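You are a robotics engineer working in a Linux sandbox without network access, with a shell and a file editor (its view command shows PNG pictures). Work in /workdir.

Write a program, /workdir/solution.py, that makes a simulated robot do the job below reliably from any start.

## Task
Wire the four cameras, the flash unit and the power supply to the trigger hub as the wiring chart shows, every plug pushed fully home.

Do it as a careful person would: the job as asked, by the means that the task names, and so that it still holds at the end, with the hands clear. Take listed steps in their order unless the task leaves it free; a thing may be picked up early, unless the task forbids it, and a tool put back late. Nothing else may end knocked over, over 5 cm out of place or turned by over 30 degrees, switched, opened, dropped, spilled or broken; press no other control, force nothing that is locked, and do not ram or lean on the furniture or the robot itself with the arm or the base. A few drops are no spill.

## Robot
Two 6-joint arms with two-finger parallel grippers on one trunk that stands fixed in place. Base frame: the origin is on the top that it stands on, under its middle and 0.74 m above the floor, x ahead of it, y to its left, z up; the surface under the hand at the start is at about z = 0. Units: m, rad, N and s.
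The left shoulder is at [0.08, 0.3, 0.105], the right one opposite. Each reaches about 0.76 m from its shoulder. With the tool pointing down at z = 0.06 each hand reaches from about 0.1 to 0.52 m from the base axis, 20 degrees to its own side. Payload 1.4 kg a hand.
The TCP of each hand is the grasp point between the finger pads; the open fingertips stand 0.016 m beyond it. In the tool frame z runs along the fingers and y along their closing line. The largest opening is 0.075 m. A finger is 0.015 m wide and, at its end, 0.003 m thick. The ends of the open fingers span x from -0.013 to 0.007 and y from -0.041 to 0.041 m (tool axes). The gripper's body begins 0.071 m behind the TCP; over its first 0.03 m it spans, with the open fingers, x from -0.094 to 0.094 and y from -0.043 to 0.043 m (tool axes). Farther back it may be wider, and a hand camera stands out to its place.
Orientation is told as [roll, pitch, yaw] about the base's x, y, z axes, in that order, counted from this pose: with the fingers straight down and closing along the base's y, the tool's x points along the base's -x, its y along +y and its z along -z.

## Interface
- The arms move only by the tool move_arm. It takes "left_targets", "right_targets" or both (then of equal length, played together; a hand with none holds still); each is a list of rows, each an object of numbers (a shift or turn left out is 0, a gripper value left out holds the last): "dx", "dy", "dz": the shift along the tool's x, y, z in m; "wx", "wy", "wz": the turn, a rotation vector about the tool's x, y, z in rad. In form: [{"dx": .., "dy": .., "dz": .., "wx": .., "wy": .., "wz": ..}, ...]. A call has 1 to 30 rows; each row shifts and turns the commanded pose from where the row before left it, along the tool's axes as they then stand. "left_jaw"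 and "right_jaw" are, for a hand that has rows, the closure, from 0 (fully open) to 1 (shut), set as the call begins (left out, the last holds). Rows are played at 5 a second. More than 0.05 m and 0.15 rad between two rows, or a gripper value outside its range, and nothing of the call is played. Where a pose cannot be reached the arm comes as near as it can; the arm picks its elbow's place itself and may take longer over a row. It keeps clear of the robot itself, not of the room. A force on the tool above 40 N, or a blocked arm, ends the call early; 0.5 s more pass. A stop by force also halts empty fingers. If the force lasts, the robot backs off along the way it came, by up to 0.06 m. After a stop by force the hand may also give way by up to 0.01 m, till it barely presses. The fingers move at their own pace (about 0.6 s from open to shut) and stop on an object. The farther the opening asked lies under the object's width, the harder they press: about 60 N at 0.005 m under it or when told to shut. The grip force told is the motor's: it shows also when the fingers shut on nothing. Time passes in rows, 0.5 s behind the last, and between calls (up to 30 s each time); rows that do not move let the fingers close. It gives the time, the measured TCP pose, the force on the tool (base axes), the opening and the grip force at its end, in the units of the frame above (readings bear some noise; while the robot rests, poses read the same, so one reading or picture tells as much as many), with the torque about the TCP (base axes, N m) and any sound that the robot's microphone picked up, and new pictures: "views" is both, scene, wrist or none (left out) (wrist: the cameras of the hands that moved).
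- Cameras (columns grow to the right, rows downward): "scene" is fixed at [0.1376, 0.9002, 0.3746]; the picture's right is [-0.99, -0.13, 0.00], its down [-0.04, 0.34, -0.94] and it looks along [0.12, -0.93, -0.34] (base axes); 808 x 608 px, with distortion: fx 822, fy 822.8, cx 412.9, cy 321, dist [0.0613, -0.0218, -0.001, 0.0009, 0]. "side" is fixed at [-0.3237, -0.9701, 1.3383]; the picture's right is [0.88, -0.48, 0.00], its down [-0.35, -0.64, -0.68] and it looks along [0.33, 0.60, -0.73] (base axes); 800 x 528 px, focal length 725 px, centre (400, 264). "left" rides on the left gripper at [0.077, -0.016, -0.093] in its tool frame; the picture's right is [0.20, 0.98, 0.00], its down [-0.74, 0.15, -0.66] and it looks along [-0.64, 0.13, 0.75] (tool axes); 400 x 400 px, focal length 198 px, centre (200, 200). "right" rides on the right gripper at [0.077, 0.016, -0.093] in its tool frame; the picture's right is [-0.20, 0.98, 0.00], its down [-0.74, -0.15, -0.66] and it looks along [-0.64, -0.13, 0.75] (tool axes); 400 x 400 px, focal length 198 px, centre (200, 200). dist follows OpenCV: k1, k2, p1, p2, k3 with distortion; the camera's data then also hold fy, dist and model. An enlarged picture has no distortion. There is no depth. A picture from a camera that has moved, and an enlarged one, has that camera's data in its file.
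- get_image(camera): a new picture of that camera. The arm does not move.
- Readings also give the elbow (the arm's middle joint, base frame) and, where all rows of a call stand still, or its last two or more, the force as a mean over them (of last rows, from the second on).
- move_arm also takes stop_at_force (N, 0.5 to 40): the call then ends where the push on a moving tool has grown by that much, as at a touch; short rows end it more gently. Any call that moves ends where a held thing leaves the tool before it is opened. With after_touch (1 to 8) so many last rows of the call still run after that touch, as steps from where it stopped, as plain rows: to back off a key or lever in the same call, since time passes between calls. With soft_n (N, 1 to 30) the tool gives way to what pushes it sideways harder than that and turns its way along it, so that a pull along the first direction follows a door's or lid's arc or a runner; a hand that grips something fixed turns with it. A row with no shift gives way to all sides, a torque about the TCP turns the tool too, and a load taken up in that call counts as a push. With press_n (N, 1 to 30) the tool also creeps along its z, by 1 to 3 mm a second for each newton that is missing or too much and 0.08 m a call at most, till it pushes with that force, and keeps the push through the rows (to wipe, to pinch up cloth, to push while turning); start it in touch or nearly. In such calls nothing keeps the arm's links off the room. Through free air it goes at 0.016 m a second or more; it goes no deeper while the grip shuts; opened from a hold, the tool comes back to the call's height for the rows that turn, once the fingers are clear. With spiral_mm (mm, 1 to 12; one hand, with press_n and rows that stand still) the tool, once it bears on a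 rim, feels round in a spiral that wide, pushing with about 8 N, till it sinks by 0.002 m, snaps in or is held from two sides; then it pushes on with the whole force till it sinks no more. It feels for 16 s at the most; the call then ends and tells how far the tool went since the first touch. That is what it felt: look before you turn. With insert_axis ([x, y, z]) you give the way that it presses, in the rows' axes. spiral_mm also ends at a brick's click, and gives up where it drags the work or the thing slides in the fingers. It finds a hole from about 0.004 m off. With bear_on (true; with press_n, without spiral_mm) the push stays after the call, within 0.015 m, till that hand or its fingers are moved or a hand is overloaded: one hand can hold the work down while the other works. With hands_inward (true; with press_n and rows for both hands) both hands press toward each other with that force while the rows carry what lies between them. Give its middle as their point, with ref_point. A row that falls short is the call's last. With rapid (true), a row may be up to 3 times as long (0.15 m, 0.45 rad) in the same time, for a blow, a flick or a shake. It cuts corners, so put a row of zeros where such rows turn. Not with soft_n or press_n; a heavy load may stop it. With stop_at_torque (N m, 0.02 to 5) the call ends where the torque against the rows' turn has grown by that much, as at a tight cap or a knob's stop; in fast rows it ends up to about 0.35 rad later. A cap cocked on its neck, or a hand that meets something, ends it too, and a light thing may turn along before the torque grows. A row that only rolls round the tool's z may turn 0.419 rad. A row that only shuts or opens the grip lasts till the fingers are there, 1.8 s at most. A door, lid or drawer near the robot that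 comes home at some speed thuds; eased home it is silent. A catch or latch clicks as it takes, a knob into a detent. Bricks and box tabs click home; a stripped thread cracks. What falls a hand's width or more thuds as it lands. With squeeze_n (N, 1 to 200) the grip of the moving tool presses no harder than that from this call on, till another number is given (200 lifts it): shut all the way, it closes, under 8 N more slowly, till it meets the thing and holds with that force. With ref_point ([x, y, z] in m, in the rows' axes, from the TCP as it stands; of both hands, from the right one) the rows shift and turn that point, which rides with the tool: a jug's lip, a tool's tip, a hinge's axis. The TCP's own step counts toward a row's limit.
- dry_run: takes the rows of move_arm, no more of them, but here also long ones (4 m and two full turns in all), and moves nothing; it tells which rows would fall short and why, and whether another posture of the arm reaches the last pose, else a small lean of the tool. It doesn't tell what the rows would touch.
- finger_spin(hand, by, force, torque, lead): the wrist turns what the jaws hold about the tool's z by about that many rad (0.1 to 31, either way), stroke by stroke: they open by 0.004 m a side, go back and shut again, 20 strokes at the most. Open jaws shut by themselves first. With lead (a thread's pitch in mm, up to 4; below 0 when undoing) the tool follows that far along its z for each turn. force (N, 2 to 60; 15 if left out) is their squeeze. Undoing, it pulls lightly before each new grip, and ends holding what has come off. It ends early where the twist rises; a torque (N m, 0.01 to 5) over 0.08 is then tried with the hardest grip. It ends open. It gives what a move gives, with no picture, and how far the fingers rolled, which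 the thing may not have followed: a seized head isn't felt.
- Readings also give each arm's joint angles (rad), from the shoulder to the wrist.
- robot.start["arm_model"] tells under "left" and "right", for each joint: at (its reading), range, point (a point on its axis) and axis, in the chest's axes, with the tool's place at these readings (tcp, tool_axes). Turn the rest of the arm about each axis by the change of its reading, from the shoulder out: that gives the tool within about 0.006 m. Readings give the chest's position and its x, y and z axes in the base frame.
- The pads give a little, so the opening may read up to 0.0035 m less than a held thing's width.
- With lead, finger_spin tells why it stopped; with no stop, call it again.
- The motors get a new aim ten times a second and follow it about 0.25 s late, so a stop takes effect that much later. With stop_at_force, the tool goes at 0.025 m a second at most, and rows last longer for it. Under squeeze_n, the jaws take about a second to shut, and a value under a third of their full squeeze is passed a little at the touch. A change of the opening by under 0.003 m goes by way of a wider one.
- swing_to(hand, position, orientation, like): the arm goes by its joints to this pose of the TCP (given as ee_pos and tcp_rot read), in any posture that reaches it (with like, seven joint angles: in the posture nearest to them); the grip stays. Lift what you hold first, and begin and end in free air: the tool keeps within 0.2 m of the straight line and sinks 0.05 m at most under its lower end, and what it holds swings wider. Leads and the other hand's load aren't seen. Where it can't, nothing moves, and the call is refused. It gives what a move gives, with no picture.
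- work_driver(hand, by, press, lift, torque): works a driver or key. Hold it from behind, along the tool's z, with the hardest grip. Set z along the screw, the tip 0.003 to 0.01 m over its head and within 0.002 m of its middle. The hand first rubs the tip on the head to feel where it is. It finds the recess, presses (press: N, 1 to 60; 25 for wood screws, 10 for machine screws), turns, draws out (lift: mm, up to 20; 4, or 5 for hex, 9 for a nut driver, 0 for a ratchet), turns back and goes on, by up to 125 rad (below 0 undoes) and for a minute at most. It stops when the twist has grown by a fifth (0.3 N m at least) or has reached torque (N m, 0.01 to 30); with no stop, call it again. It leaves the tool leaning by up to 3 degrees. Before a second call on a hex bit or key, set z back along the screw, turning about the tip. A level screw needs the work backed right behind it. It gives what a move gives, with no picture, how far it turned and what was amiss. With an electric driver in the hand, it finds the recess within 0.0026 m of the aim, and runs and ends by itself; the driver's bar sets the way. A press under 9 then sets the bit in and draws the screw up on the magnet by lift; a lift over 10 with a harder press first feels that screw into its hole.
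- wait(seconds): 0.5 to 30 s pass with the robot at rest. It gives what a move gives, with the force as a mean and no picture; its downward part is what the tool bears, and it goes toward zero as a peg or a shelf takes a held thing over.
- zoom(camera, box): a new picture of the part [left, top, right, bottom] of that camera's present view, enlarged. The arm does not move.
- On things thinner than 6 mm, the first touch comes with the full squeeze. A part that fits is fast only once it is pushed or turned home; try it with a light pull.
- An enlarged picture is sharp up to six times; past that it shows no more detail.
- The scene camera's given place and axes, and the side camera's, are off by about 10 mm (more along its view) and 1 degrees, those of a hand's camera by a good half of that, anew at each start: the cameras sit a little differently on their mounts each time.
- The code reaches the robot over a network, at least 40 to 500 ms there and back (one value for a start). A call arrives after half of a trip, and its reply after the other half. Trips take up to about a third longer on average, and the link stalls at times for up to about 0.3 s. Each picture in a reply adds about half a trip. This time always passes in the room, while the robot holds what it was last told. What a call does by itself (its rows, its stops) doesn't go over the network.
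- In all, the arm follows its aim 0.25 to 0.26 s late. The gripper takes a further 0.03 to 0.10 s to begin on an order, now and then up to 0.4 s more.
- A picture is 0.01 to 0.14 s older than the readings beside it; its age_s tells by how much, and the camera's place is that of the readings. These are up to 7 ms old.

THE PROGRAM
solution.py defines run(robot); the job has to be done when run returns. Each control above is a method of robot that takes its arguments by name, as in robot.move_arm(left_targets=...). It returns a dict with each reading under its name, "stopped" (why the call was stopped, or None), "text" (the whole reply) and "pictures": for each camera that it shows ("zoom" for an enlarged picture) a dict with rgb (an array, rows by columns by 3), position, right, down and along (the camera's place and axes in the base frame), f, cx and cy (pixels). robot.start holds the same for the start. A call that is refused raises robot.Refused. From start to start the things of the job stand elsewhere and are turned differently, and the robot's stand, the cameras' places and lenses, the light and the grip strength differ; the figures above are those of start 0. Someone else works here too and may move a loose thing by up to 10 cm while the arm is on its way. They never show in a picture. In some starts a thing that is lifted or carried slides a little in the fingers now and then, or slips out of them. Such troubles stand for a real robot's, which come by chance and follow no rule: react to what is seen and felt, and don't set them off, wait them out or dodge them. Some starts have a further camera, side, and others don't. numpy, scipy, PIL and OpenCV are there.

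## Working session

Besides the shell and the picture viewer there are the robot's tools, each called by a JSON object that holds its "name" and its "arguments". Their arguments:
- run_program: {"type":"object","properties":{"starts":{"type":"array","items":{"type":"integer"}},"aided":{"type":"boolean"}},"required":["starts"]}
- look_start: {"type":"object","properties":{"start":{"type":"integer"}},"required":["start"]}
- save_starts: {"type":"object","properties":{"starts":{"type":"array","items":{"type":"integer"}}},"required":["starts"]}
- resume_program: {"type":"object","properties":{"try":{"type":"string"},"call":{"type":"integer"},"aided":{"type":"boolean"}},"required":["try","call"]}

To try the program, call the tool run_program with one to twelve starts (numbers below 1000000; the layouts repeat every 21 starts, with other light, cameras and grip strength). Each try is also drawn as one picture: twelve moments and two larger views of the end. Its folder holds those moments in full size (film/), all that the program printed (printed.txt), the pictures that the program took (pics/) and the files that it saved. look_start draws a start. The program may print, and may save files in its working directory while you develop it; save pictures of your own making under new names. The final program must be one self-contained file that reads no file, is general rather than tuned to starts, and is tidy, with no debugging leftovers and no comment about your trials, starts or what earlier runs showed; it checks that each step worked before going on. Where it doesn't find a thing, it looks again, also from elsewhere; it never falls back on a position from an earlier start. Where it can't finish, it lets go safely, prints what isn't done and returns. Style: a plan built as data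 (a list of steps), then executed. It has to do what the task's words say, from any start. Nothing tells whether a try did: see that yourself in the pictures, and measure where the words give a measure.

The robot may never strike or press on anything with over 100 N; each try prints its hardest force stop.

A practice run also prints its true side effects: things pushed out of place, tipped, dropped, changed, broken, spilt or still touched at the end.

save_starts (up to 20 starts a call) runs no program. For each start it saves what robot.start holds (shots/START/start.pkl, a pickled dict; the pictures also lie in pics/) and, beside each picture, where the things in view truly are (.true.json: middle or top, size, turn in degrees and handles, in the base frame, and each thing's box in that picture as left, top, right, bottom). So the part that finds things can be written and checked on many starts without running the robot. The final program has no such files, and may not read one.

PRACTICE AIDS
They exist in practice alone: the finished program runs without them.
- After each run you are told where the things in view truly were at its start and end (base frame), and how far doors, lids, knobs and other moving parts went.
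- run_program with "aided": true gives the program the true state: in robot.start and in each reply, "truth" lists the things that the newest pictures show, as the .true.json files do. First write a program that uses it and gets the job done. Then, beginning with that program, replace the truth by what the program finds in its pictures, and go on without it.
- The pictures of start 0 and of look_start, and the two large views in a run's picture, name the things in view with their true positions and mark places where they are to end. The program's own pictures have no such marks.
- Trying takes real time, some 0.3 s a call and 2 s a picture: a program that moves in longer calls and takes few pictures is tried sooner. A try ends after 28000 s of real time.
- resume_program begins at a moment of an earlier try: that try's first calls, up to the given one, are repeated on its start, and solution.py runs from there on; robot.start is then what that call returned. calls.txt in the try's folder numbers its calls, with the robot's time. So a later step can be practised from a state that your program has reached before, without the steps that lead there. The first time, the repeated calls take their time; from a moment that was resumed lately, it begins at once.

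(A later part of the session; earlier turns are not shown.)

{"name": "run_program", "arguments": {"starts": [0,1,2,3,5,9,11,12,13,16,18,7]}}

```text
start 0: the program ran to its end; ended at 2486 s after 1224 calls; force stops 0; side effects: none; picture: runs/029_start0/film.png
truly, at the start (base frame, m): power lead middle [0.245, 0.35, 0.003]; power plug middle [0.329, 0.421, 0.006], turned -68.0 degrees; power plug middle [0.355, 0.358, 0.006], turned -68.0 degrees; sync lead middle [0.253, -0.32, 0.003]; sync plug middle [0.356, -0.275, 0.006], turned -84.0 degrees; sync plug middle [0.362, -0.343, 0.006], turned -84.0 degrees; data lead middle [0.176, 0.259, 0.003]; data plug middle [0.284, 0.237, 0.006], turned -120.0 degrees; data plug middle [0.25, 0.178, 0.006], turned -120.0 degrees; data lead middle [0.216, 0.138, 0.003]; data plug middle [0.327, 0.121, 0.006], turned -122.0 degrees; data plug middle [0.291, 0.063, 0.006], turned -122.0 degrees; data lead middle [0.279, 0.052, 0.003]; data plug middle [0.387, 0.037, 0.006], turned -116.0 degrees; data plug middle [0.358, -0.024, 0.006], turned -116.0 degrees; data lead middle [0.256, -0.184, 0.003]
truly, at the end (base frame, m): power lead middle [0.328, 0.24, 0.03]; power plug middle [0.421, 0.34, 0.05], turned -90.0 degrees; power plug middle [0.421, 0.14, 0.05], turned -91.0 degrees; sync lead middle [0.329, -0.16, 0.029]; sync plug middle [0.423, -0.06, 0.05], turned -90.0 degrees; sync plug middle [0.423, -0.26, 0.05], turned -90.0 degrees; data lead middle [0.325, 0.185, 0.028]; data plug middle [0.421, 0.268, 0.05], turned -90.0 degrees; data plug middle [0.421, 0.1, 0.05], turned -90.0 degrees; data lead middle [0.324, 0.131, 0.026]; data plug middle [0.421, 0.205, 0.05], turned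 -90.0 degrees; data plug middle [0.421, 0.06, 0.05], turned -90.0 degrees; data lead middle [0.325, -0.07, 0.022]; data plug middle [0.421, -0.02, 0.05], turned -90.0 degrees; data plug middle [0.421, -0.125, 0.049], turned -90.0 degrees; data lead middle [0.331, -0.084, 0.028]
plug in the other end of the lead of the flash unit: the lead is caught
Not done: make sure that every plug is still home

start 1: the program ran to its end; ended at 1776 s after 1020 calls; force stops 0; side effects: none; picture: runs/029_start1/film.png
truly, at the start (base frame, m): power lead middle [0.277, 0.259, 0.004]; power plug middle [0.384, 0.283, 0.006], turned -95.0 degrees; power plug middle [0.377, 0.216, 0.006], turned -95.0 degrees; sync lead middle [0.196, -0.233, 0.003]; sync plug middle [0.307, -0.251, 0.006], turned -117.0 degrees; sync plug middle [0.276, -0.312, 0.006], turned -117.0 degrees; data lead middle [0.211, 0.23, 0.003]; data plug middle [0.319, 0.252, 0.006], turned -97.0 degrees; data plug middle [0.311, 0.185, 0.006], turned -97.0 degrees; data lead middle [0.285, 0.14, 0.003]; data plug middle [0.399, 0.138, 0.006], turned -116.0 degrees; data plug middle [0.369, 0.077, 0.006], turned -116.0 degrees; data lead middle [0.224, -0.013, 0.005]; data plug middle [0.334, 0.017, 0.006], turned -94.0 degrees; data plug middle [0.322, -0.049, 0.006], turned -91.0 degrees; data lead middle [0.198, -0.104, 0.004]
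truly, at the end (base frame, m): power lead middle [0.344, 0.236, 0.051]; power plug middle [0.421, 0.34, 0.05], turned -90.0 degrees; power plug middle [0.327, 0.254, 0.013], turned 37.0 degrees; sync lead middle [0.196, -0.233, 0.003]; sync plug middle [0.307, -0.251, 0.006], turned -117.0 degrees; sync plug middle [0.276, -0.312, 0.006], turned -117.0 degrees; data lead middle [0.344, 0.152, 0.037]; data plug middle [0.423, 0.164, 0.011], turned -43.0 degrees; data plug middle [0.421, 0.1, 0.05], turned -90.0 degrees; data lead middle [0.324, 0.138, 0.025]; data plug middle [0.421, 0.205, 0.05], turned -90.0 degrees; data plug middle [0.421, 0.06, 0.05], turned -90.0 degrees; data lead middle [0.321, -0.079, 0.027]; data plug middle [0.421, -0.02, 0.05], turned -90.0 degrees; data plug middle [0.421, -0.125, 0.05], turned -90.0 degrees; data lead middle [0.24, -0.119, 0.004]
plug in one end of the lead of the red camera: no hand can take the plug as it lies
plug in one end of the lead of the red camera: no hand can take the plug as it lies
plug in one end of the lead of the red camera: no hand can take the plug as it lies
plug in one end of the lead of the red camera: no hand can take the plug as it lies
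plug in one end of the lead of the red camera: no hand can take the plug as it lies
plug in the other end of the lead of the red camera: the plug is no longer where it was seen
plug in the other end of the lead of the red camera: the plug lies otherwise than it seemed
plug in the other end of the lead of the power supply: no hand can take the plug as it lies
plug in the other end of the lead of the power supply: no hand can take the plug as it lies
plug in the other end of the lead of the power supply: no hand can take the plug as it lies
plug in the other end of the lead of the power supply: no hand can take the plug as it lies
plug in the other end of the lead of the power supply: no hand can take the plug as it lies
plug in the other end of the lead of the power supply: no hand can take the plug as it lies
plug in the other end of the lead of the power supply: no hand can take the plug as it lies
plug in the other end of the lead of the power supply: no hand can take the plug as it lies
plug in the other end of the lead of the power supply: no hand can take the plug as it lies
plug in the other end of the lead of the power supply: no hand can take the plug as it lies
plug in the other end of the lead of the power supply: no hand can take the plug as it lies
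plug in the other end of the lead of the power supply: no hand can take the plug as it lies
plug in the other end of the lead of the power supply: no hand can take the plug as it lies
plug in the other end of the lead of the power supply: no hand can take the plug as it lies
plug in the other end of the lead of the power supply: no hand can take the plug as it lies
Not done: plug in the other end of the lead of the power supply; plug in one end of the lead of the blue camera; plug in the other end of the lead of the blue camera; plug in one end of the lead of the flash unit; plug in the other end of the lead of the flash unit; make sure that every plug is still home

start 2: the program ran to its end; ended at 2263 s after 1038 calls; force stops 0; side effects: none; picture: runs/029_start2/film.png
truly, at the start (base frame, m): power lead middle [0.273, 0.405, 0.003]; power plug middle [0.382, 0.396, 0.006], turned -113.0 degrees; power plug middle [0.355, 0.334, 0.006], turned -113.0 degrees; sync lead middle [0.305, -0.397, 0.003]; sync plug middle [0.366, -0.304, 0.006], turned -51.0 degrees; sync plug middle [0.409, -0.357, 0.006], turned -51.0 degrees; data lead middle [0.231, 0.227, 0.003]; data plug middle [0.328, 0.278, 0.006], turned -80.0 degrees; data plug middle [0.34, 0.211, 0.006], turned -80.0 degrees; data lead middle [0.266, 0.056, 0.003]; data plug middle [0.347, 0.131, 0.006], turned -65.0 degrees; data plug middle [0.375, 0.069, 0.006], turned -65.0 degrees; data lead middle [0.241, -0.06, 0.003]; data plug middle [0.331, 0.001, 0.006], turned -74.0 degrees; data plug middle [0.35, -0.064, 0.006], turned -74.0 degrees; data lead middle [0.213, -0.195, 0.003]
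truly, at the end (base frame, m): power lead middle [0.329, 0.24, 0.027]; power plug middle [0.421, 0.34, 0.049], turned -90.0 degrees; power plug middle [0.421, 0.14, 0.05], turned -90.0 degrees; sync lead middle [0.329, -0.16, 0.03]; sync plug middle [0.423, -0.06, 0.05], turned -90.0 degrees; sync plug middle [0.423, -0.26, 0.05], turned -90.0 degrees; data lead middle [0.326, 0.184, 0.025]; data plug middle [0.421, 0.268, 0.05], turned -90.0 degrees; data plug middle [0.421, 0.1, 0.05], turned -90.0 degrees; data lead middle [0.324, 0.123, 0.026]; data plug middle [0.421, 0.205, 0.05], turned -90.0 degrees; data plug middle [0.421, 0.06, 0.05], turned -90.0 degrees; data lead middle [0.331, -0.082, 0.028]; data plug middle [0.421, 0.02, 0.05], turned -90.0 degrees; data plug middle [0.421, -0.188, 0.05], turned -90.0 degrees; data lead middle [0.322, -0.076, 0.024]
plug in one end of the lead of the blue camera: the lead is caught
plug in the other end of the lead of the red camera: the fingers did not get hold of the plug alone
Not done: make sure that every plug is still home

start 3: the program ran to its end; ended at 1576 s after 870 calls; force stops 0; side effects: none; picture: runs/029_start3/film.png
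truly, at the start (base frame, m): power lead middle [0.342, 0.419, 0.003]; power plug middle [0.446, 0.455, 0.006], turned -89.0 degrees; power plug middle [0.447, 0.387, 0.006], turned -89.0 degrees; sync lead middle [0.233, -0.321, 0.003]; sync plug middle [0.329, -0.263, 0.006], turned -76.0 degrees; sync plug middle [0.345, -0.329, 0.006], turned -76.0 degrees; data lead middle [0.277, 0.152, 0.004]; data plug middle [0.34, 0.241, 0.006], turned -54.0 degrees; data plug middle [0.38, 0.186, 0.006], turned -53.0 degrees; data lead middle [0.256, 0.117, 0.004]; data plug middle [0.364, 0.115, 0.006], turned -109.0 degrees; data plug middle [0.345, 0.054, 0.006], turned -109.0 degrees; data lead middle [0.307, 0.038, 0.003]; data plug middle [0.411, 0.072, 0.006], turned -90.0 degrees; data plug middle [0.411, 0.004, 0.006], turned -90.0 degrees; data lead middle [0.261, -0.165, 0.003]
truly, at the end (base frame, m): power lead middle [0.342, 0.419, 0.003]; power plug middle [0.446, 0.455, 0.006], turned -89.0 degrees; power plug middle [0.447, 0.387, 0.006], turned -89.0 degrees; sync lead middle [0.233, -0.321, 0.003]; sync plug middle [0.329, -0.263, 0.006], turned -76.0 degrees; sync plug middle [0.345, -0.329, 0.006], turned -76.0 degrees; data lead middle [0.365, 0.212, 0.04]; data plug middle [0.421, 0.268, 0.05], turned -90.0 degrees; data plug middle [0.417, 0.115, 0.01], turned -147.0 degrees; data lead middle [0.305, 0.105, 0.015]; data plug middle [0.421, 0.205, 0.049], turned -90.0 degrees; data plug middle [0.33, -0.059, 0.008], turned -140.0 degrees; data lead middle [0.322, -0.066, 0.025]; data plug middle [0.421, -0.02, 0.05], turned -90.0 degrees; data plug middle [0.421, -0.125, 0.05], turned -90.0 degrees; data lead middle [0.332, -0.083, 0.025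]
plug in one end of the lead of the yellow camera: the plug sits too deep in the fingers
plug in one end of the lead of the green camera: the lead is caught
plug in one end of the lead of the green camera: the lead is caught
plug in the other end of the lead of the green camera: no hand can take the plug as it lies
plug in the other end of the lead of the green camera: no hand can take the plug as it lies
plug in the other end of the lead of the green camera: no hand can take the plug as it lies
plug in the other end of the lead of the green camera: no hand can take the plug as it lies
plug in the other end of the lead of the green camera: no hand can take the plug as it lies
plug in the other end of the lead of the green camera: no hand can take the plug as it lies
plug in the other end of the lead of the green camera: no hand can take the plug as it lies
plug in the other end of the lead of the green camera: no hand can take the plug as it lies
plug in the other end of the lead of the green camera: no hand can take the plug as it lies
plug in the other end of the lead of the green camera: no hand can take the plug as it lies
plug in the other end of the lead of the green camera: no hand can take the plug as it lies
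plug in the other end of the lead of the green camera: no hand can take the plug as it lies
plug in the other end of the lead of the green camera: no hand can take the plug as it lies
plug in the other end of the lead of the green camera: no hand can take the plug as it lies
Not done: plug in the other end of the lead of the green camera; plug in one end of the lead of the power supply; plug in the other end of the lead of the power supply; plug in one end of the lead of the flash unit; plug in the other end of the lead of the flash unit; make sure that every plug is still home

start 5: the program ran to its end; ended at 2017 s after 1008 calls; force stops 0; side effects: none; picture: runs/029_start5/film.png
truly, at the start (base frame, m): power lead middle [0.205, 0.285, 0.004]; power plug middle [0.309, 0.32, 0.006], turned -91.0 degrees; power plug middle [0.31, 0.251, 0.006], turned -90.0 degrees; sync lead middle [0.249, -0.243, 0.003]; sync plug middle [0.361, -0.246, 0.006], turned -109.0 degrees; sync plug middle [0.338, -0.31, 0.006], turned -109.0 degrees; data lead middle [0.294, 0.229, 0.003]; data plug middle [0.403, 0.24, 0.006], turned -102.0 degrees; data plug middle [0.389, 0.174, 0.006], turned -102.0 degrees; data lead middle [0.238, 0.144, 0.03]; data plug middle [0.352, 0.147, 0.009], turned -20.0 degrees; data plug middle [0.291, 0.058, 0.012], turned -52.0 degrees; data lead middle [0.248, 0.029, 0.003]; data plug middle [0.353, -0.004, 0.006], turned -124.0 degrees; data plug middle [0.313, -0.058, 0.006], turned -126.0 degrees; data lead middle [0.303, -0.155, 0.003]
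truly, at the end (base frame, m): power lead middle [0.329, 0.24, 0.029]; power plug middle [0.421, 0.34, 0.05], turned -90.0 degrees; power plug middle [0.421, 0.14, 0.049], turned -90.0 degrees; sync lead middle [0.328, -0.159, 0.031]; sync plug middle [0.423, -0.06, 0.05], turned -90.0 degrees; sync plug middle [0.423, -0.26, 0.05], turned -91.0 degrees; data lead middle [0.325, 0.184, 0.027]; data plug middle [0.421, 0.268, 0.05], turned -90.0 degrees; data plug middle [0.421, 0.1, 0.049], turned -90.0 degrees; data lead middle [0.324, 0.133, 0.025]; data plug middle [0.421, 0.205, 0.05], turned -90.0 degrees; data plug middle [0.421, 0.06, 0.05], turned -90.0 degrees; data lead middle [0.322, -0.073, 0.025]; data plug middle [0.421, -0.02, 0.05], turned -90.0 degrees; data plug middle [0.421, -0.125, 0.05], turned -90.0 degrees; data lead middle [0.33, -0.083, 0.032]
All six leads are plugged in.

start 9: the program ran to its end; ended at 2152 s after 968 calls; force stops 1, the hardest at 40 N; side effects: none; picture: runs/029_start9/film.png
truly, at the start (base frame, m): power lead middle [0.312, 0.191, 0.003]; power plug middle [0.418, 0.198, 0.006], turned -98.0 degrees; power plug middle [0.408, 0.131, 0.006], turned -98.0 degrees; sync lead middle [0.325, -0.47, 0.003]; sync plug middle [0.418, -0.406, 0.006], turned -73.0 degrees; sync plug middle [0.437, -0.471, 0.006], turned -73.0 degrees; data lead middle [0.194, 0.128, 0.004]; data plug middle [0.304, 0.141, 0.006], turned -101.0 degrees; data plug middle [0.289, 0.074, 0.006], turned -100.0 degrees; data lead middle [0.267, 0.068, 0.003]; data plug middle [0.37, 0.031, 0.006], turned -128.0 degrees; data plug middle [0.328, -0.022, 0.006], turned -128.0 degrees; data lead middle [0.285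, -0.075, 0.003]; data plug middle [0.394, -0.035, 0.006], turned -103.0 degrees; data plug middle [0.378, -0.102, 0.006], turned -103.0 degrees; data lead middle [0.28, -0.276, 0.003]
truly, at the end (base frame, m): power lead middle [0.297, 0.087, 0.02]; power plug middle [0.421, 0.04, 0.05], turned -90.0 degrees; power plug middle [0.252, 0.206, 0.006], turned -5.0 degrees; sync lead middle [0.325, -0.47, 0.003]; sync plug middle [0.418, -0.406, 0.006], turned -73.0 degrees; sync plug middle [0.437, -0.471, 0.006], turned -73.0 degrees; data lead middle [0.325, 0.084, 0.027]; data plug middle [0.421, 0.168, 0.05], turned -90.0 degrees; data plug middle [0.421, 0.0, 0.05], turned -90.0 degrees; data lead middle [0.324, 0.026, 0.025]; data plug middle [0.421, 0.105, 0.05], turned -90.0 degrees; data plug middle [0.421, -0.04, 0.05], turned -90.0 degrees; data lead middle [0.326, -0.196, 0.026]; data plug middle [0.421, -0.12, 0.049], turned -90.0 degrees; data plug middle [0.421, -0.225, 0.049], turned -90.0 degrees; data lead middle [0.27, -0.296, 0.003]
make room for the lead of the red camera: the left arm stopped: stopped in row 6 (left hand): the force on the tool passed its limit at 40 N (the readings are from after the stop); the commanded pose is now the measured one
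Not done: plug in the other end of the lead of the power supply; plug in one end of the lead of the blue camera; plug in the other end of the lead of the blue camera; plug in one end of the lead of the flash unit; plug in the other end of the lead of the flash unit; make sure that every plug is still home

start 11: the program ran to its end; ended at 1485 s after 742 calls; force stops 0; side effects: none; picture: runs/029_start11/film.png
truly, at the start (base frame, m): power lead middle [0.206, 0.323, 0.029]; power plug middle [0.296, 0.383, 0.006], turned 17.0 degrees; power plug middle [0.305, 0.302, 0.01], turned -13.0 degrees; sync lead middle [0.257, -0.306, 0.003]; sync plug middle [0.357, -0.256, 0.006], turned -82.0 degrees; sync plug middle [0.367, -0.324, 0.006], turned -82.0 degrees; data lead middle [0.247, 0.249, 0.003]; data plug middle [0.355, 0.27, 0.006], turned -97.0 degrees; data plug middle [0.346, 0.203, 0.006], turned -96.0 degrees; data lead middle [0.221, 0.089, 0.004]; data plug middle [0.321, 0.133, 0.006], turned -84.0 degrees; data plug middle [0.328, 0.067, 0.006], turned -84.0 degrees; data lead middle [0.279, 0.025, 0.003]; data plug middle [0.388, 0.023, 0.006], turned -107.0 degrees; data plug middle [0.367, -0.041, 0.006], turned -109.0 degrees; data lead middle [0.288, -0.152, 0.003]
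truly, at the end (base frame, m): power lead middle [0.328, 0.241, 0.035]; power plug middle [0.421, 0.34, 0.05], turned -90.0 degrees; power plug middle [0.421, 0.14, 0.049], turned 173.0 degrees; sync lead middle [0.257, -0.307, 0.003]; sync plug middle [0.358, -0.257, 0.006], turned -79.0 degrees; sync plug middle [0.367, -0.324, 0.006], turned -82.0 degrees; data lead middle [0.332, 0.169, 0.023]; data plug middle [0.421, 0.268, 0.05], turned -90.0 degrees; data plug middle [0.421, 0.06, 0.049], turned -92.0 degrees; data lead middle [0.321, 0.152, 0.026]; data plug middle [0.421, 0.205, 0.05], turned -90.0 degrees; data plug middle [0.421, 0.1, 0.05], turned -90.0 degrees; data lead middle [0.32, -0.083, 0.025]; data plug middle [0.419, -0.024, 0.05], turned -78.0 degrees; data plug middle [0.421, -0.125, 0.049], turned -90.0 degrees; data lead middle [0.274, -0.274, 0.009]
 other end of the lead of the blue camera: the right arm stopped: out of reach
a pose is out of the right arm's reach
a pose is out of the right arm's reach
a pose is out of the right arm's reach
plug in the other end of the lead of the blue camera: a pose is out of the right arm's reach
a pose is out of the right arm's reach
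a pose is out of the right arm's reach
a pose is out of the right arm's reach
plug in the other end of the lead of the blue camera: a pose is out of the right arm's reach
a pose is out of the right arm's reach
a pose is out of the right arm's reach
a pose is out of the right arm's reach
plug in the other end of the lead of the blue camera: a pose is out of the right arm's reach
a pose is out of the right arm's reach
a pose is out of the right arm's reach
a pose is out of the right arm's reach
plug in the other end of the lead of the blue camera: a pose is out of the right arm's reach
a pose is out of the right arm's reach
a pose is out of the right arm's reach
a pose is out of the right arm's reach
plug in the other end of the lead of the blue camera: a pose is out of the right arm's reach
a pose is out of the right arm's reach
a pose is out of the right arm's reach
a pose is out of the right arm's reach
plug in the other end of the lead of the blue camera: a pose is out of the right arm's reach
a pose is out of the right arm's reach
a pose is out of the right arm's reach
a pose is out of the right arm's reach
plug in the other end of the lead of the blue camera: a pose is out of the right arm's reach
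a pose is out of the right arm's reach
a pose is out of the right arm's reach
a pose is out of the right arm's reach
plug in the other end of the lead of the blue camera: a pose is out of the right arm's reach
a pose is out of the right arm's reach
a pose is out of the right arm's reach
a pose is out of the right arm's reach
plug in the other end of the lead of the blue camera: a pose is out of the right arm's reach
a pose is out of the right arm's reach
a pose is out of the right arm's reach
a pose is out of the right arm's reach
plug in the other end of the lead of the blue camera: a pose is out of the right arm's reach
a pose is out of the right arm's reach
a pose is out of the right arm's reach
a pose is out of the right arm's reach
Not done: plug in the other end of the lead of the blue camera; plug in one end of the lead of the flash unit; plug in the other end of the lead of the flash unit; make sure that every plug is still home

start 12: the program ran to its end; ended at 2463 s after 1080 calls; force stops 0; side effects: none; picture: runs/029_start12/film.png
truly, at the start (base frame, m): power lead middle [0.313, 0.45, 0.003]; power plug middle [0.419, 0.42, 0.006], turned -124.0 degrees; power plug middle [0.381, 0.364, 0.006], turned -124.0 degrees; sync lead middle [0.192, -0.248, 0.004]; sync plug middle [0.303, -0.233, 0.006], turned -98.0 degrees; sync plug middle [0.291, -0.295, 0.006], turned -98.0 degrees; data lead middle [0.201, 0.204, 0.004]; data plug middle [0.288, 0.272, 0.006], turned -69.0 degrees; data plug middle [0.309, 0.212, 0.006], turned -70.0 degrees; data lead middle [0.239, 0.12, 0.004]; data plug middle [0.349, 0.125, 0.006], turned -106.0 degrees; data plug middle [0.33, 0.059, 0.006], turned -106.0 degrees; data lead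 middle [0.263, -0.047, 0.003]; data plug middle [0.359, 0.005, 0.006], turned -80.0 degrees; data plug middle [0.371, -0.062, 0.006], turned -80.0 degrees; data lead middle [0.207, -0.166, 0.003]
truly, at the end (base frame, m): power lead middle [0.329, 0.24, 0.027]; power plug middle [0.421, 0.34, 0.049], turned -90.0 degrees; power plug middle [0.421, 0.14, 0.049], turned -90.0 degrees; sync lead middle [0.328, -0.159, 0.031]; sync plug middle [0.423, -0.06, 0.05], turned -90.0 degrees; sync plug middle [0.423, -0.26, 0.05], turned -90.0 degrees; data lead middle [0.326, 0.184, 0.026]; data plug middle [0.421, 0.268, 0.05], turned -90.0 degrees; data plug middle [0.421, 0.1, 0.05], turned -90.0 degrees; data lead middle [0.325, 0.123, 0.024]; data plug middle [0.421, 0.205, 0.05], turned -90.0 degrees; data plug middle [0.421, 0.06, 0.05], turned -90.0 degrees; data lead middle [0.33, -0.084, 0.029]; data plug middle [0.421, 0.02, 0.05], turned -89.0 degrees; data plug middle [0.421, -0.188, 0.05], turned -90.0 degrees; data lead middle [0.321, -0.073, 0.025]
plug in the other end of the lead of the flash unit: the lead is caught
All six leads are plugged in.

start 13: the program ran to its end; ended at 2684 s after 1310 calls; force stops 0; side effects: none; picture: runs/029_start13/film.png
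truly, at the start (base frame, m): power lead middle [0.293, 0.271, 0.003]; power plug middle [0.373, 0.297, 0.006], turned -62.0 degrees; power plug middle [0.405, 0.237, 0.006], turned -62.0 degrees; sync lead middle [0.278, -0.282, 0.004]; sync plug middle [0.39, -0.272, 0.006], turned -102.0 degrees; sync plug middle [0.374, -0.338, 0.006], turned -104.0 degrees; data lead middle [0.177, 0.244, 0.003]; data plug middle [0.286, 0.237, 0.006], turned -111.0 degrees; data plug middle [0.262, 0.174, 0.006], turned -111.0 degrees; data lead middle [0.27, 0.143, 0.003]; data plug middle [0.383, 0.172, 0.006], turned -125.0 degrees; data plug middle [0.344, 0.116, 0.006], turned -125.0 degrees; data lead middle [0.271, 0.027, 0.003]; data plug middle [0.38, 0.018, 0.006], turned -113.0 degrees; data plug middle [0.354, -0.045, 0.006], turned -113.0 degrees; data lead middle [0.236, -0.208, 0.003]
truly, at the end (base frame, m): power lead middle [0.335, 0.257, 0.026]; power plug middle [0.421, 0.34, 0.049], turned -91.0 degrees; power plug middle [0.421, 0.14, 0.05], turned -90.0 degrees; sync lead middle [0.328, -0.159, 0.03]; sync plug middle [0.423, -0.06, 0.05], turned -90.0 degrees; sync plug middle [0.423, -0.26, 0.049], turned -90.0 degrees; data lead middle [0.326, 0.184, 0.027]; data plug middle [0.421, 0.268, 0.05], turned -90.0 degrees; data plug middle [0.421, 0.1, 0.05], turned -90.0 degrees; data lead middle [0.336, 0.101, 0.027]; data plug middle [0.421, 0.205, 0.05], turned -90.0 degrees; data plug middle [0.421, 0.06, 0.05], turned -90.0 degrees; data lead middle [0.321, -0.072, 0.025]; data plug middle [0.421, -0.02, 0.05], turned -90.0 degrees; data plug middle [0.421, -0.125, 0.05], turned -90.0 degrees; data lead middle [0.33, -0.083, 0.029]
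plug in one end of the lead of the red camera: no hand can take the plug as it lies
plug in one end of the lead of the red camera: no hand can take the plug as it lies
Not done: make sure that every plug is still home

start 16: the program ran to its end; ended at 1686 s after 882 calls; force stops 0; side effects: none; picture: runs/029_start16/film.png
truly, at the start (base frame, m): power lead middle [0.35, 0.463, 0.003]; power plug middle [0.454, 0.429, 0.006], turned -126.0 degrees; power plug middle [0.414, 0.374, 0.006], turned -126.0 degrees; sync lead middle [0.279, -0.287, 0.003]; sync plug middle [0.389, -0.269, 0.006], turned -99.0 degrees; sync plug middle [0.379, -0.336, 0.006], turned -99.0 degrees; data lead middle [0.284, 0.26, 0.003]; data plug middle [0.393, 0.269, 0.006], turned -103.0 degrees; data plug middle [0.377, 0.203, 0.006], turned -103.0 degrees; data lead middle [0.278, 0.129, 0.003]; data plug middle [0.388, 0.135, 0.006], turned -105.0 degrees; data plug middle [0.37, 0.069, 0.006], turned -105.0 degrees; data lead middle [0.234, 0.003, 0.003]; data plug middle [0.34, 0.03, 0.006], turned -94.0 degrees; data plug middle [0.335, -0.038, 0.006], turned -94.0 degrees; data lead middle [0.294, -0.12, 0.003]
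truly, at the end (base frame, m): power lead middle [0.329, 0.24, 0.029]; power plug middle [0.421, 0.34, 0.05], turned -90.0 degrees; power plug middle [0.421, 0.14, 0.05], turned -90.0 degrees; sync lead middle [0.33, -0.159, 0.026]; sync plug middle [0.423, -0.06, 0.05], turned -90.0 degrees; sync plug middle [0.423, -0.26, 0.049], turned -91.0 degrees; data lead middle [0.325, 0.185, 0.027]; data plug middle [0.421, 0.268, 0.05], turned -90.0 degrees; data plug middle [0.421, 0.1, 0.05], turned -90.0 degrees; data lead middle [0.324, 0.133, 0.025]; data plug middle [0.421, 0.205, 0.05], turned -90.0 degrees; data plug middle [0.421, 0.06, 0.05], turned -90.0 degrees; data lead middle [0.338, -0.038, 0.033]; data plug middle [0.421, -0.02, 0.049], turned -91.0 degrees; data plug middle [0.389, -0.088, 0.01], turned 30.0 degrees; data lead middle [0.332, -0.09, 0.023]
plug in the other end of the lead of the power supply: the fingers did not get hold of the plug alone
plug in the other end of the lead of the blue camera: the lead is caught
make sure that every plug is still home: the plug has come out of camera 3 from the left
make sure that every plug is still home: no hand can take the plug as it lies
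make sure that every plug is still home: no hand can take the plug as it lies
make sure that every plug is still home: no hand can take the plug as it lies
make sure that every plug is still home: no hand can take the plug as it lies
make sure that every plug is still home: no hand can take the plug as it lies
make sure that every plug is still home: no hand can take the plug as it lies
make sure that every plug is still home: no hand can take the plug as it lies
Not done: make sure that every plug is still home

start 18: the program ran to its end; ended at 1132 s after 685 calls; force stops 0; side effects: none; picture: runs/029_start18/film.png
truly, at the start (base frame, m): power lead middle [0.208, 0.405, 0.003]; power plug middle [0.316, 0.384, 0.006], turned -119.0 degrees; power plug middle [0.283, 0.325, 0.006], turned -119.0 degrees; sync lead middle [0.327, -0.35, 0.003]; sync plug middle [0.403, -0.268, 0.006], turned -61.0 degrees; sync plug middle [0.437, -0.327, 0.006], turned -61.0 degrees; data lead middle [0.199, 0.272, 0.003]; data plug middle [0.305, 0.244, 0.006], turned -123.0 degrees; data plug middle [0.268, 0.187, 0.006], turned -123.0 degrees; data lead middle [0.289, 0.157, 0.003]; data plug middle [0.396, 0.196, 0.006], turned -125.0 degrees; data plug middle [0.357, 0.14, 0.006], turned -125.0 degrees; data lead middle [0.265, -0.076, 0.004]; data plug middle [0.332, 0.011, 0.006], turned -54.0 degrees; data plug middle [0.37, -0.045, 0.006], turned -55.0 degrees; data lead middle [0.273, -0.155, 0.004]
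truly, at the end (base frame, m): power lead middle [0.208, 0.405, 0.003]; power plug middle [0.316, 0.384, 0.006], turned -119.0 degrees; power plug middle [0.283, 0.325, 0.006], turned -119.0 degrees; sync lead middle [0.326, -0.148, 0.015]; sync plug middle [0.422, -0.06, 0.05], turned -90.0 degrees; sync plug middle [0.41, -0.282, 0.006], turned -137.0 degrees; data lead middle [0.199, 0.272, 0.003]; data plug middle [0.305, 0.244, 0.006], turned -123.0 degrees; data plug middle [0.268, 0.187, 0.006], turned -123.0 degrees; data lead middle [0.289, 0.157, 0.003]; data plug middle [0.396, 0.196, 0.006], turned -125.0 degrees; data plug middle [0.357, 0.14, 0.006], turned -125.0 degrees; data lead middle [0.321, -0.072, 0.025]; data plug middle [0.421, -0.02, 0.05], turned -90.0 degrees; data plug middle [0.421, -0.125, 0.05], turned -90.0 degrees; data lead middle [0.331, -0.084, 0.026]
plug in one end of the lead of the flash unit: the fingers did not get hold of the plug alone
plug in one end of the lead of the flash unit: the fingers did not get hold of the plug alone
plug in one end of the lead of the flash unit: the fingers did not get hold of the plug alone
plug in one end of the lead of the flash unit: the fingers did not get hold of the plug alone
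plug in the other end of the lead of the flash unit: no hand can take the plug as it lies
plug in the other end of the lead of the flash unit: no hand can take the plug as it lies
plug in the other end of the lead of the flash unit: no hand can take the plug as it lies
plug in the other end of the lead of the flash unit: no hand can take the plug as it lies
plug in the other end of the lead of the flash unit: no hand can take the plug as it lies
plug in the other end of the lead of the flash unit: no hand can take the plug as it lies
plug in the other end of the lead of the flash unit: no hand can take the plug as it lies
plug in the other end of the lead of the flash unit: no hand can take the plug as it lies
plug in the other end of the lead of the flash unit: no hand can take the plug as it lies
plug in the other end of the lead of the flash unit: no hand can take the plug as it lies
plug in the other end of the lead of the flash unit: no hand can take the plug as it lies
plug in the other end of the lead of the flash unit: no hand can take the plug as it lies
plug in the other end of the lead of the flash unit: no hand can take the plug as it lies
plug in the other end of the lead of the flash unit: no hand can take the plug as it lies
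plug in the other end of the lead of the flash unit: no hand can take the plug as it lies
Not done: plug in the other end of the lead of the flash unit; plug in one end of the lead of the red camera; plug in the other end of the lead of the red camera; plug in one end of the lead of the green camera; plug in the other end of the lead of the green camera; plug in one end of the lead of the power supply; plug in the other end of the lead of the power supply; make sure that every plug is still home

start 7: the program ran to its end; ended at 1399 s after 750 calls; force stops 0; side effects: cr lead is still touched; cr lead is still touched; cr lead a does not stay where it was left; picture: runs/029_start7/film.png
truly, at the start (base frame, m): power lead middle [0.278, 0.301, 0.003]; power plug middle [0.387, 0.316, 0.006], turned -100.0 degrees; power plug middle [0.375, 0.249, 0.006], turned -100.0 degrees; sync lead middle [0.288, -0.321, 0.003]; sync plug middle [0.392, -0.267, 0.006], turned -90.0 degrees; sync plug middle [0.392, -0.335, 0.006], turned -90.0 degrees; data lead middle [0.272, 0.077, 0.003]; data plug middle [0.348, 0.156, 0.006], turned -62.0 degrees; data plug middle [0.38, 0.097, 0.006], turned -61.0 degrees; data lead middle [0.215, -0.025, 0.003]; data plug middle [0.312, 0.026, 0.006], turned -76.0 degrees; data plug middle [0.323, -0.039, 0.006], turned -80.0 degrees; data lead middle [0.326, -0.065, 0.003]; data plug middle [0.41, 0.011, 0.006], turned -107.0 degrees; data plug middle [0.39, -0.055, 0.006], turned -107.0 degrees; data lead middle [0.207, -0.262, 0.003]
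truly, at the end (base frame, m): power lead middle [0.278, 0.301, 0.003]; power plug middle [0.387, 0.316, 0.006], turned -100.0 degrees; power plug middle [0.375, 0.249, 0.006], turned -100.0 degrees; sync lead middle [0.254, -0.321, 0.019]; sync plug middle [0.195, -0.183, 0.012], turned -26.0 degrees; sync plug middle [0.423, -0.36, 0.05], turned -91.0 degrees; data lead middle [0.272, 0.077, 0.003]; data plug middle [0.348, 0.156, 0.006], turned -62.0 degrees; data plug middle [0.38, 0.097, 0.006], turned -61.0 degrees; data lead middle [0.222, -0.022, 0.003]; data plug middle [0.312, 0.027, 0.006], turned -76.0 degrees; data plug middle [0.331, -0.015, 0.006], turned -74.0 degrees; data lead middle [0.26, -0.138, 0.024]; data plug middle [0.213, -0.264, 0.023], turned 45.0 degrees; data plug middle [0.421, -0.08, 0.05], turned -90.0 degrees; data lead middle [0.266, -0.122, 0.024]
plug in one end of the lead of the flash unit: the lead is caught
plug in the other end of the lead of the blue camera: a pose is out of the right arm's reach
plug in the other end of the lead of the blue camera: a pose is out of the right arm's reach
plug in the other end of the lead of the blue camera: a pose is out of the right arm's reach
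plug in the other end of the lead of the blue camera: the plug lies otherwise than it seemed
plug in the other end of the lead of the blue camera: the fingers do not hold the plug by its sides
plug in the other end of the lead of the blue camera: the plug lies otherwise than it seemed
plug in the other end of the lead of the blue camera: the plug is no longer where it was seen
plug in the other end of the lead of the blue camera: no hand can take the plug as it lies
plug in the other end of the lead of the blue camera: the plug lies otherwise than it seemed
plug in the other end of the lead of the blue camera: the plug lies otherwise than it seemed
plug in the other end of the lead of the blue camera: no hand can take the plug as it lies
a pose is out of the left arm's reach
a pose is out of the left arm's reach
a pose is out of the left arm's reach
plug in the other end of the lead of the blue camera: a pose is out of the left arm's reach
a pose is out of the left arm's reach
a pose is out of the left arm's reach
a pose is out of the left arm's reach
plug in the other end of the lead of the blue camera: a pose is out of the left arm's reach
a pose is out of the left arm's reach
a pose is out of the left arm's reach
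a pose is out of the left arm's reach
Not done: plug in the other end of the lead of the blue camera; plug in one end of the lead of the red camera; plug in the other end of the lead of the red camera; plug in one end of the lead of the green camera; plug in the other end of the lead of the green camera; plug in one end of the lead of the power supply; plug in the other end of the lead of the power supply; make sure that every plug is still home
```

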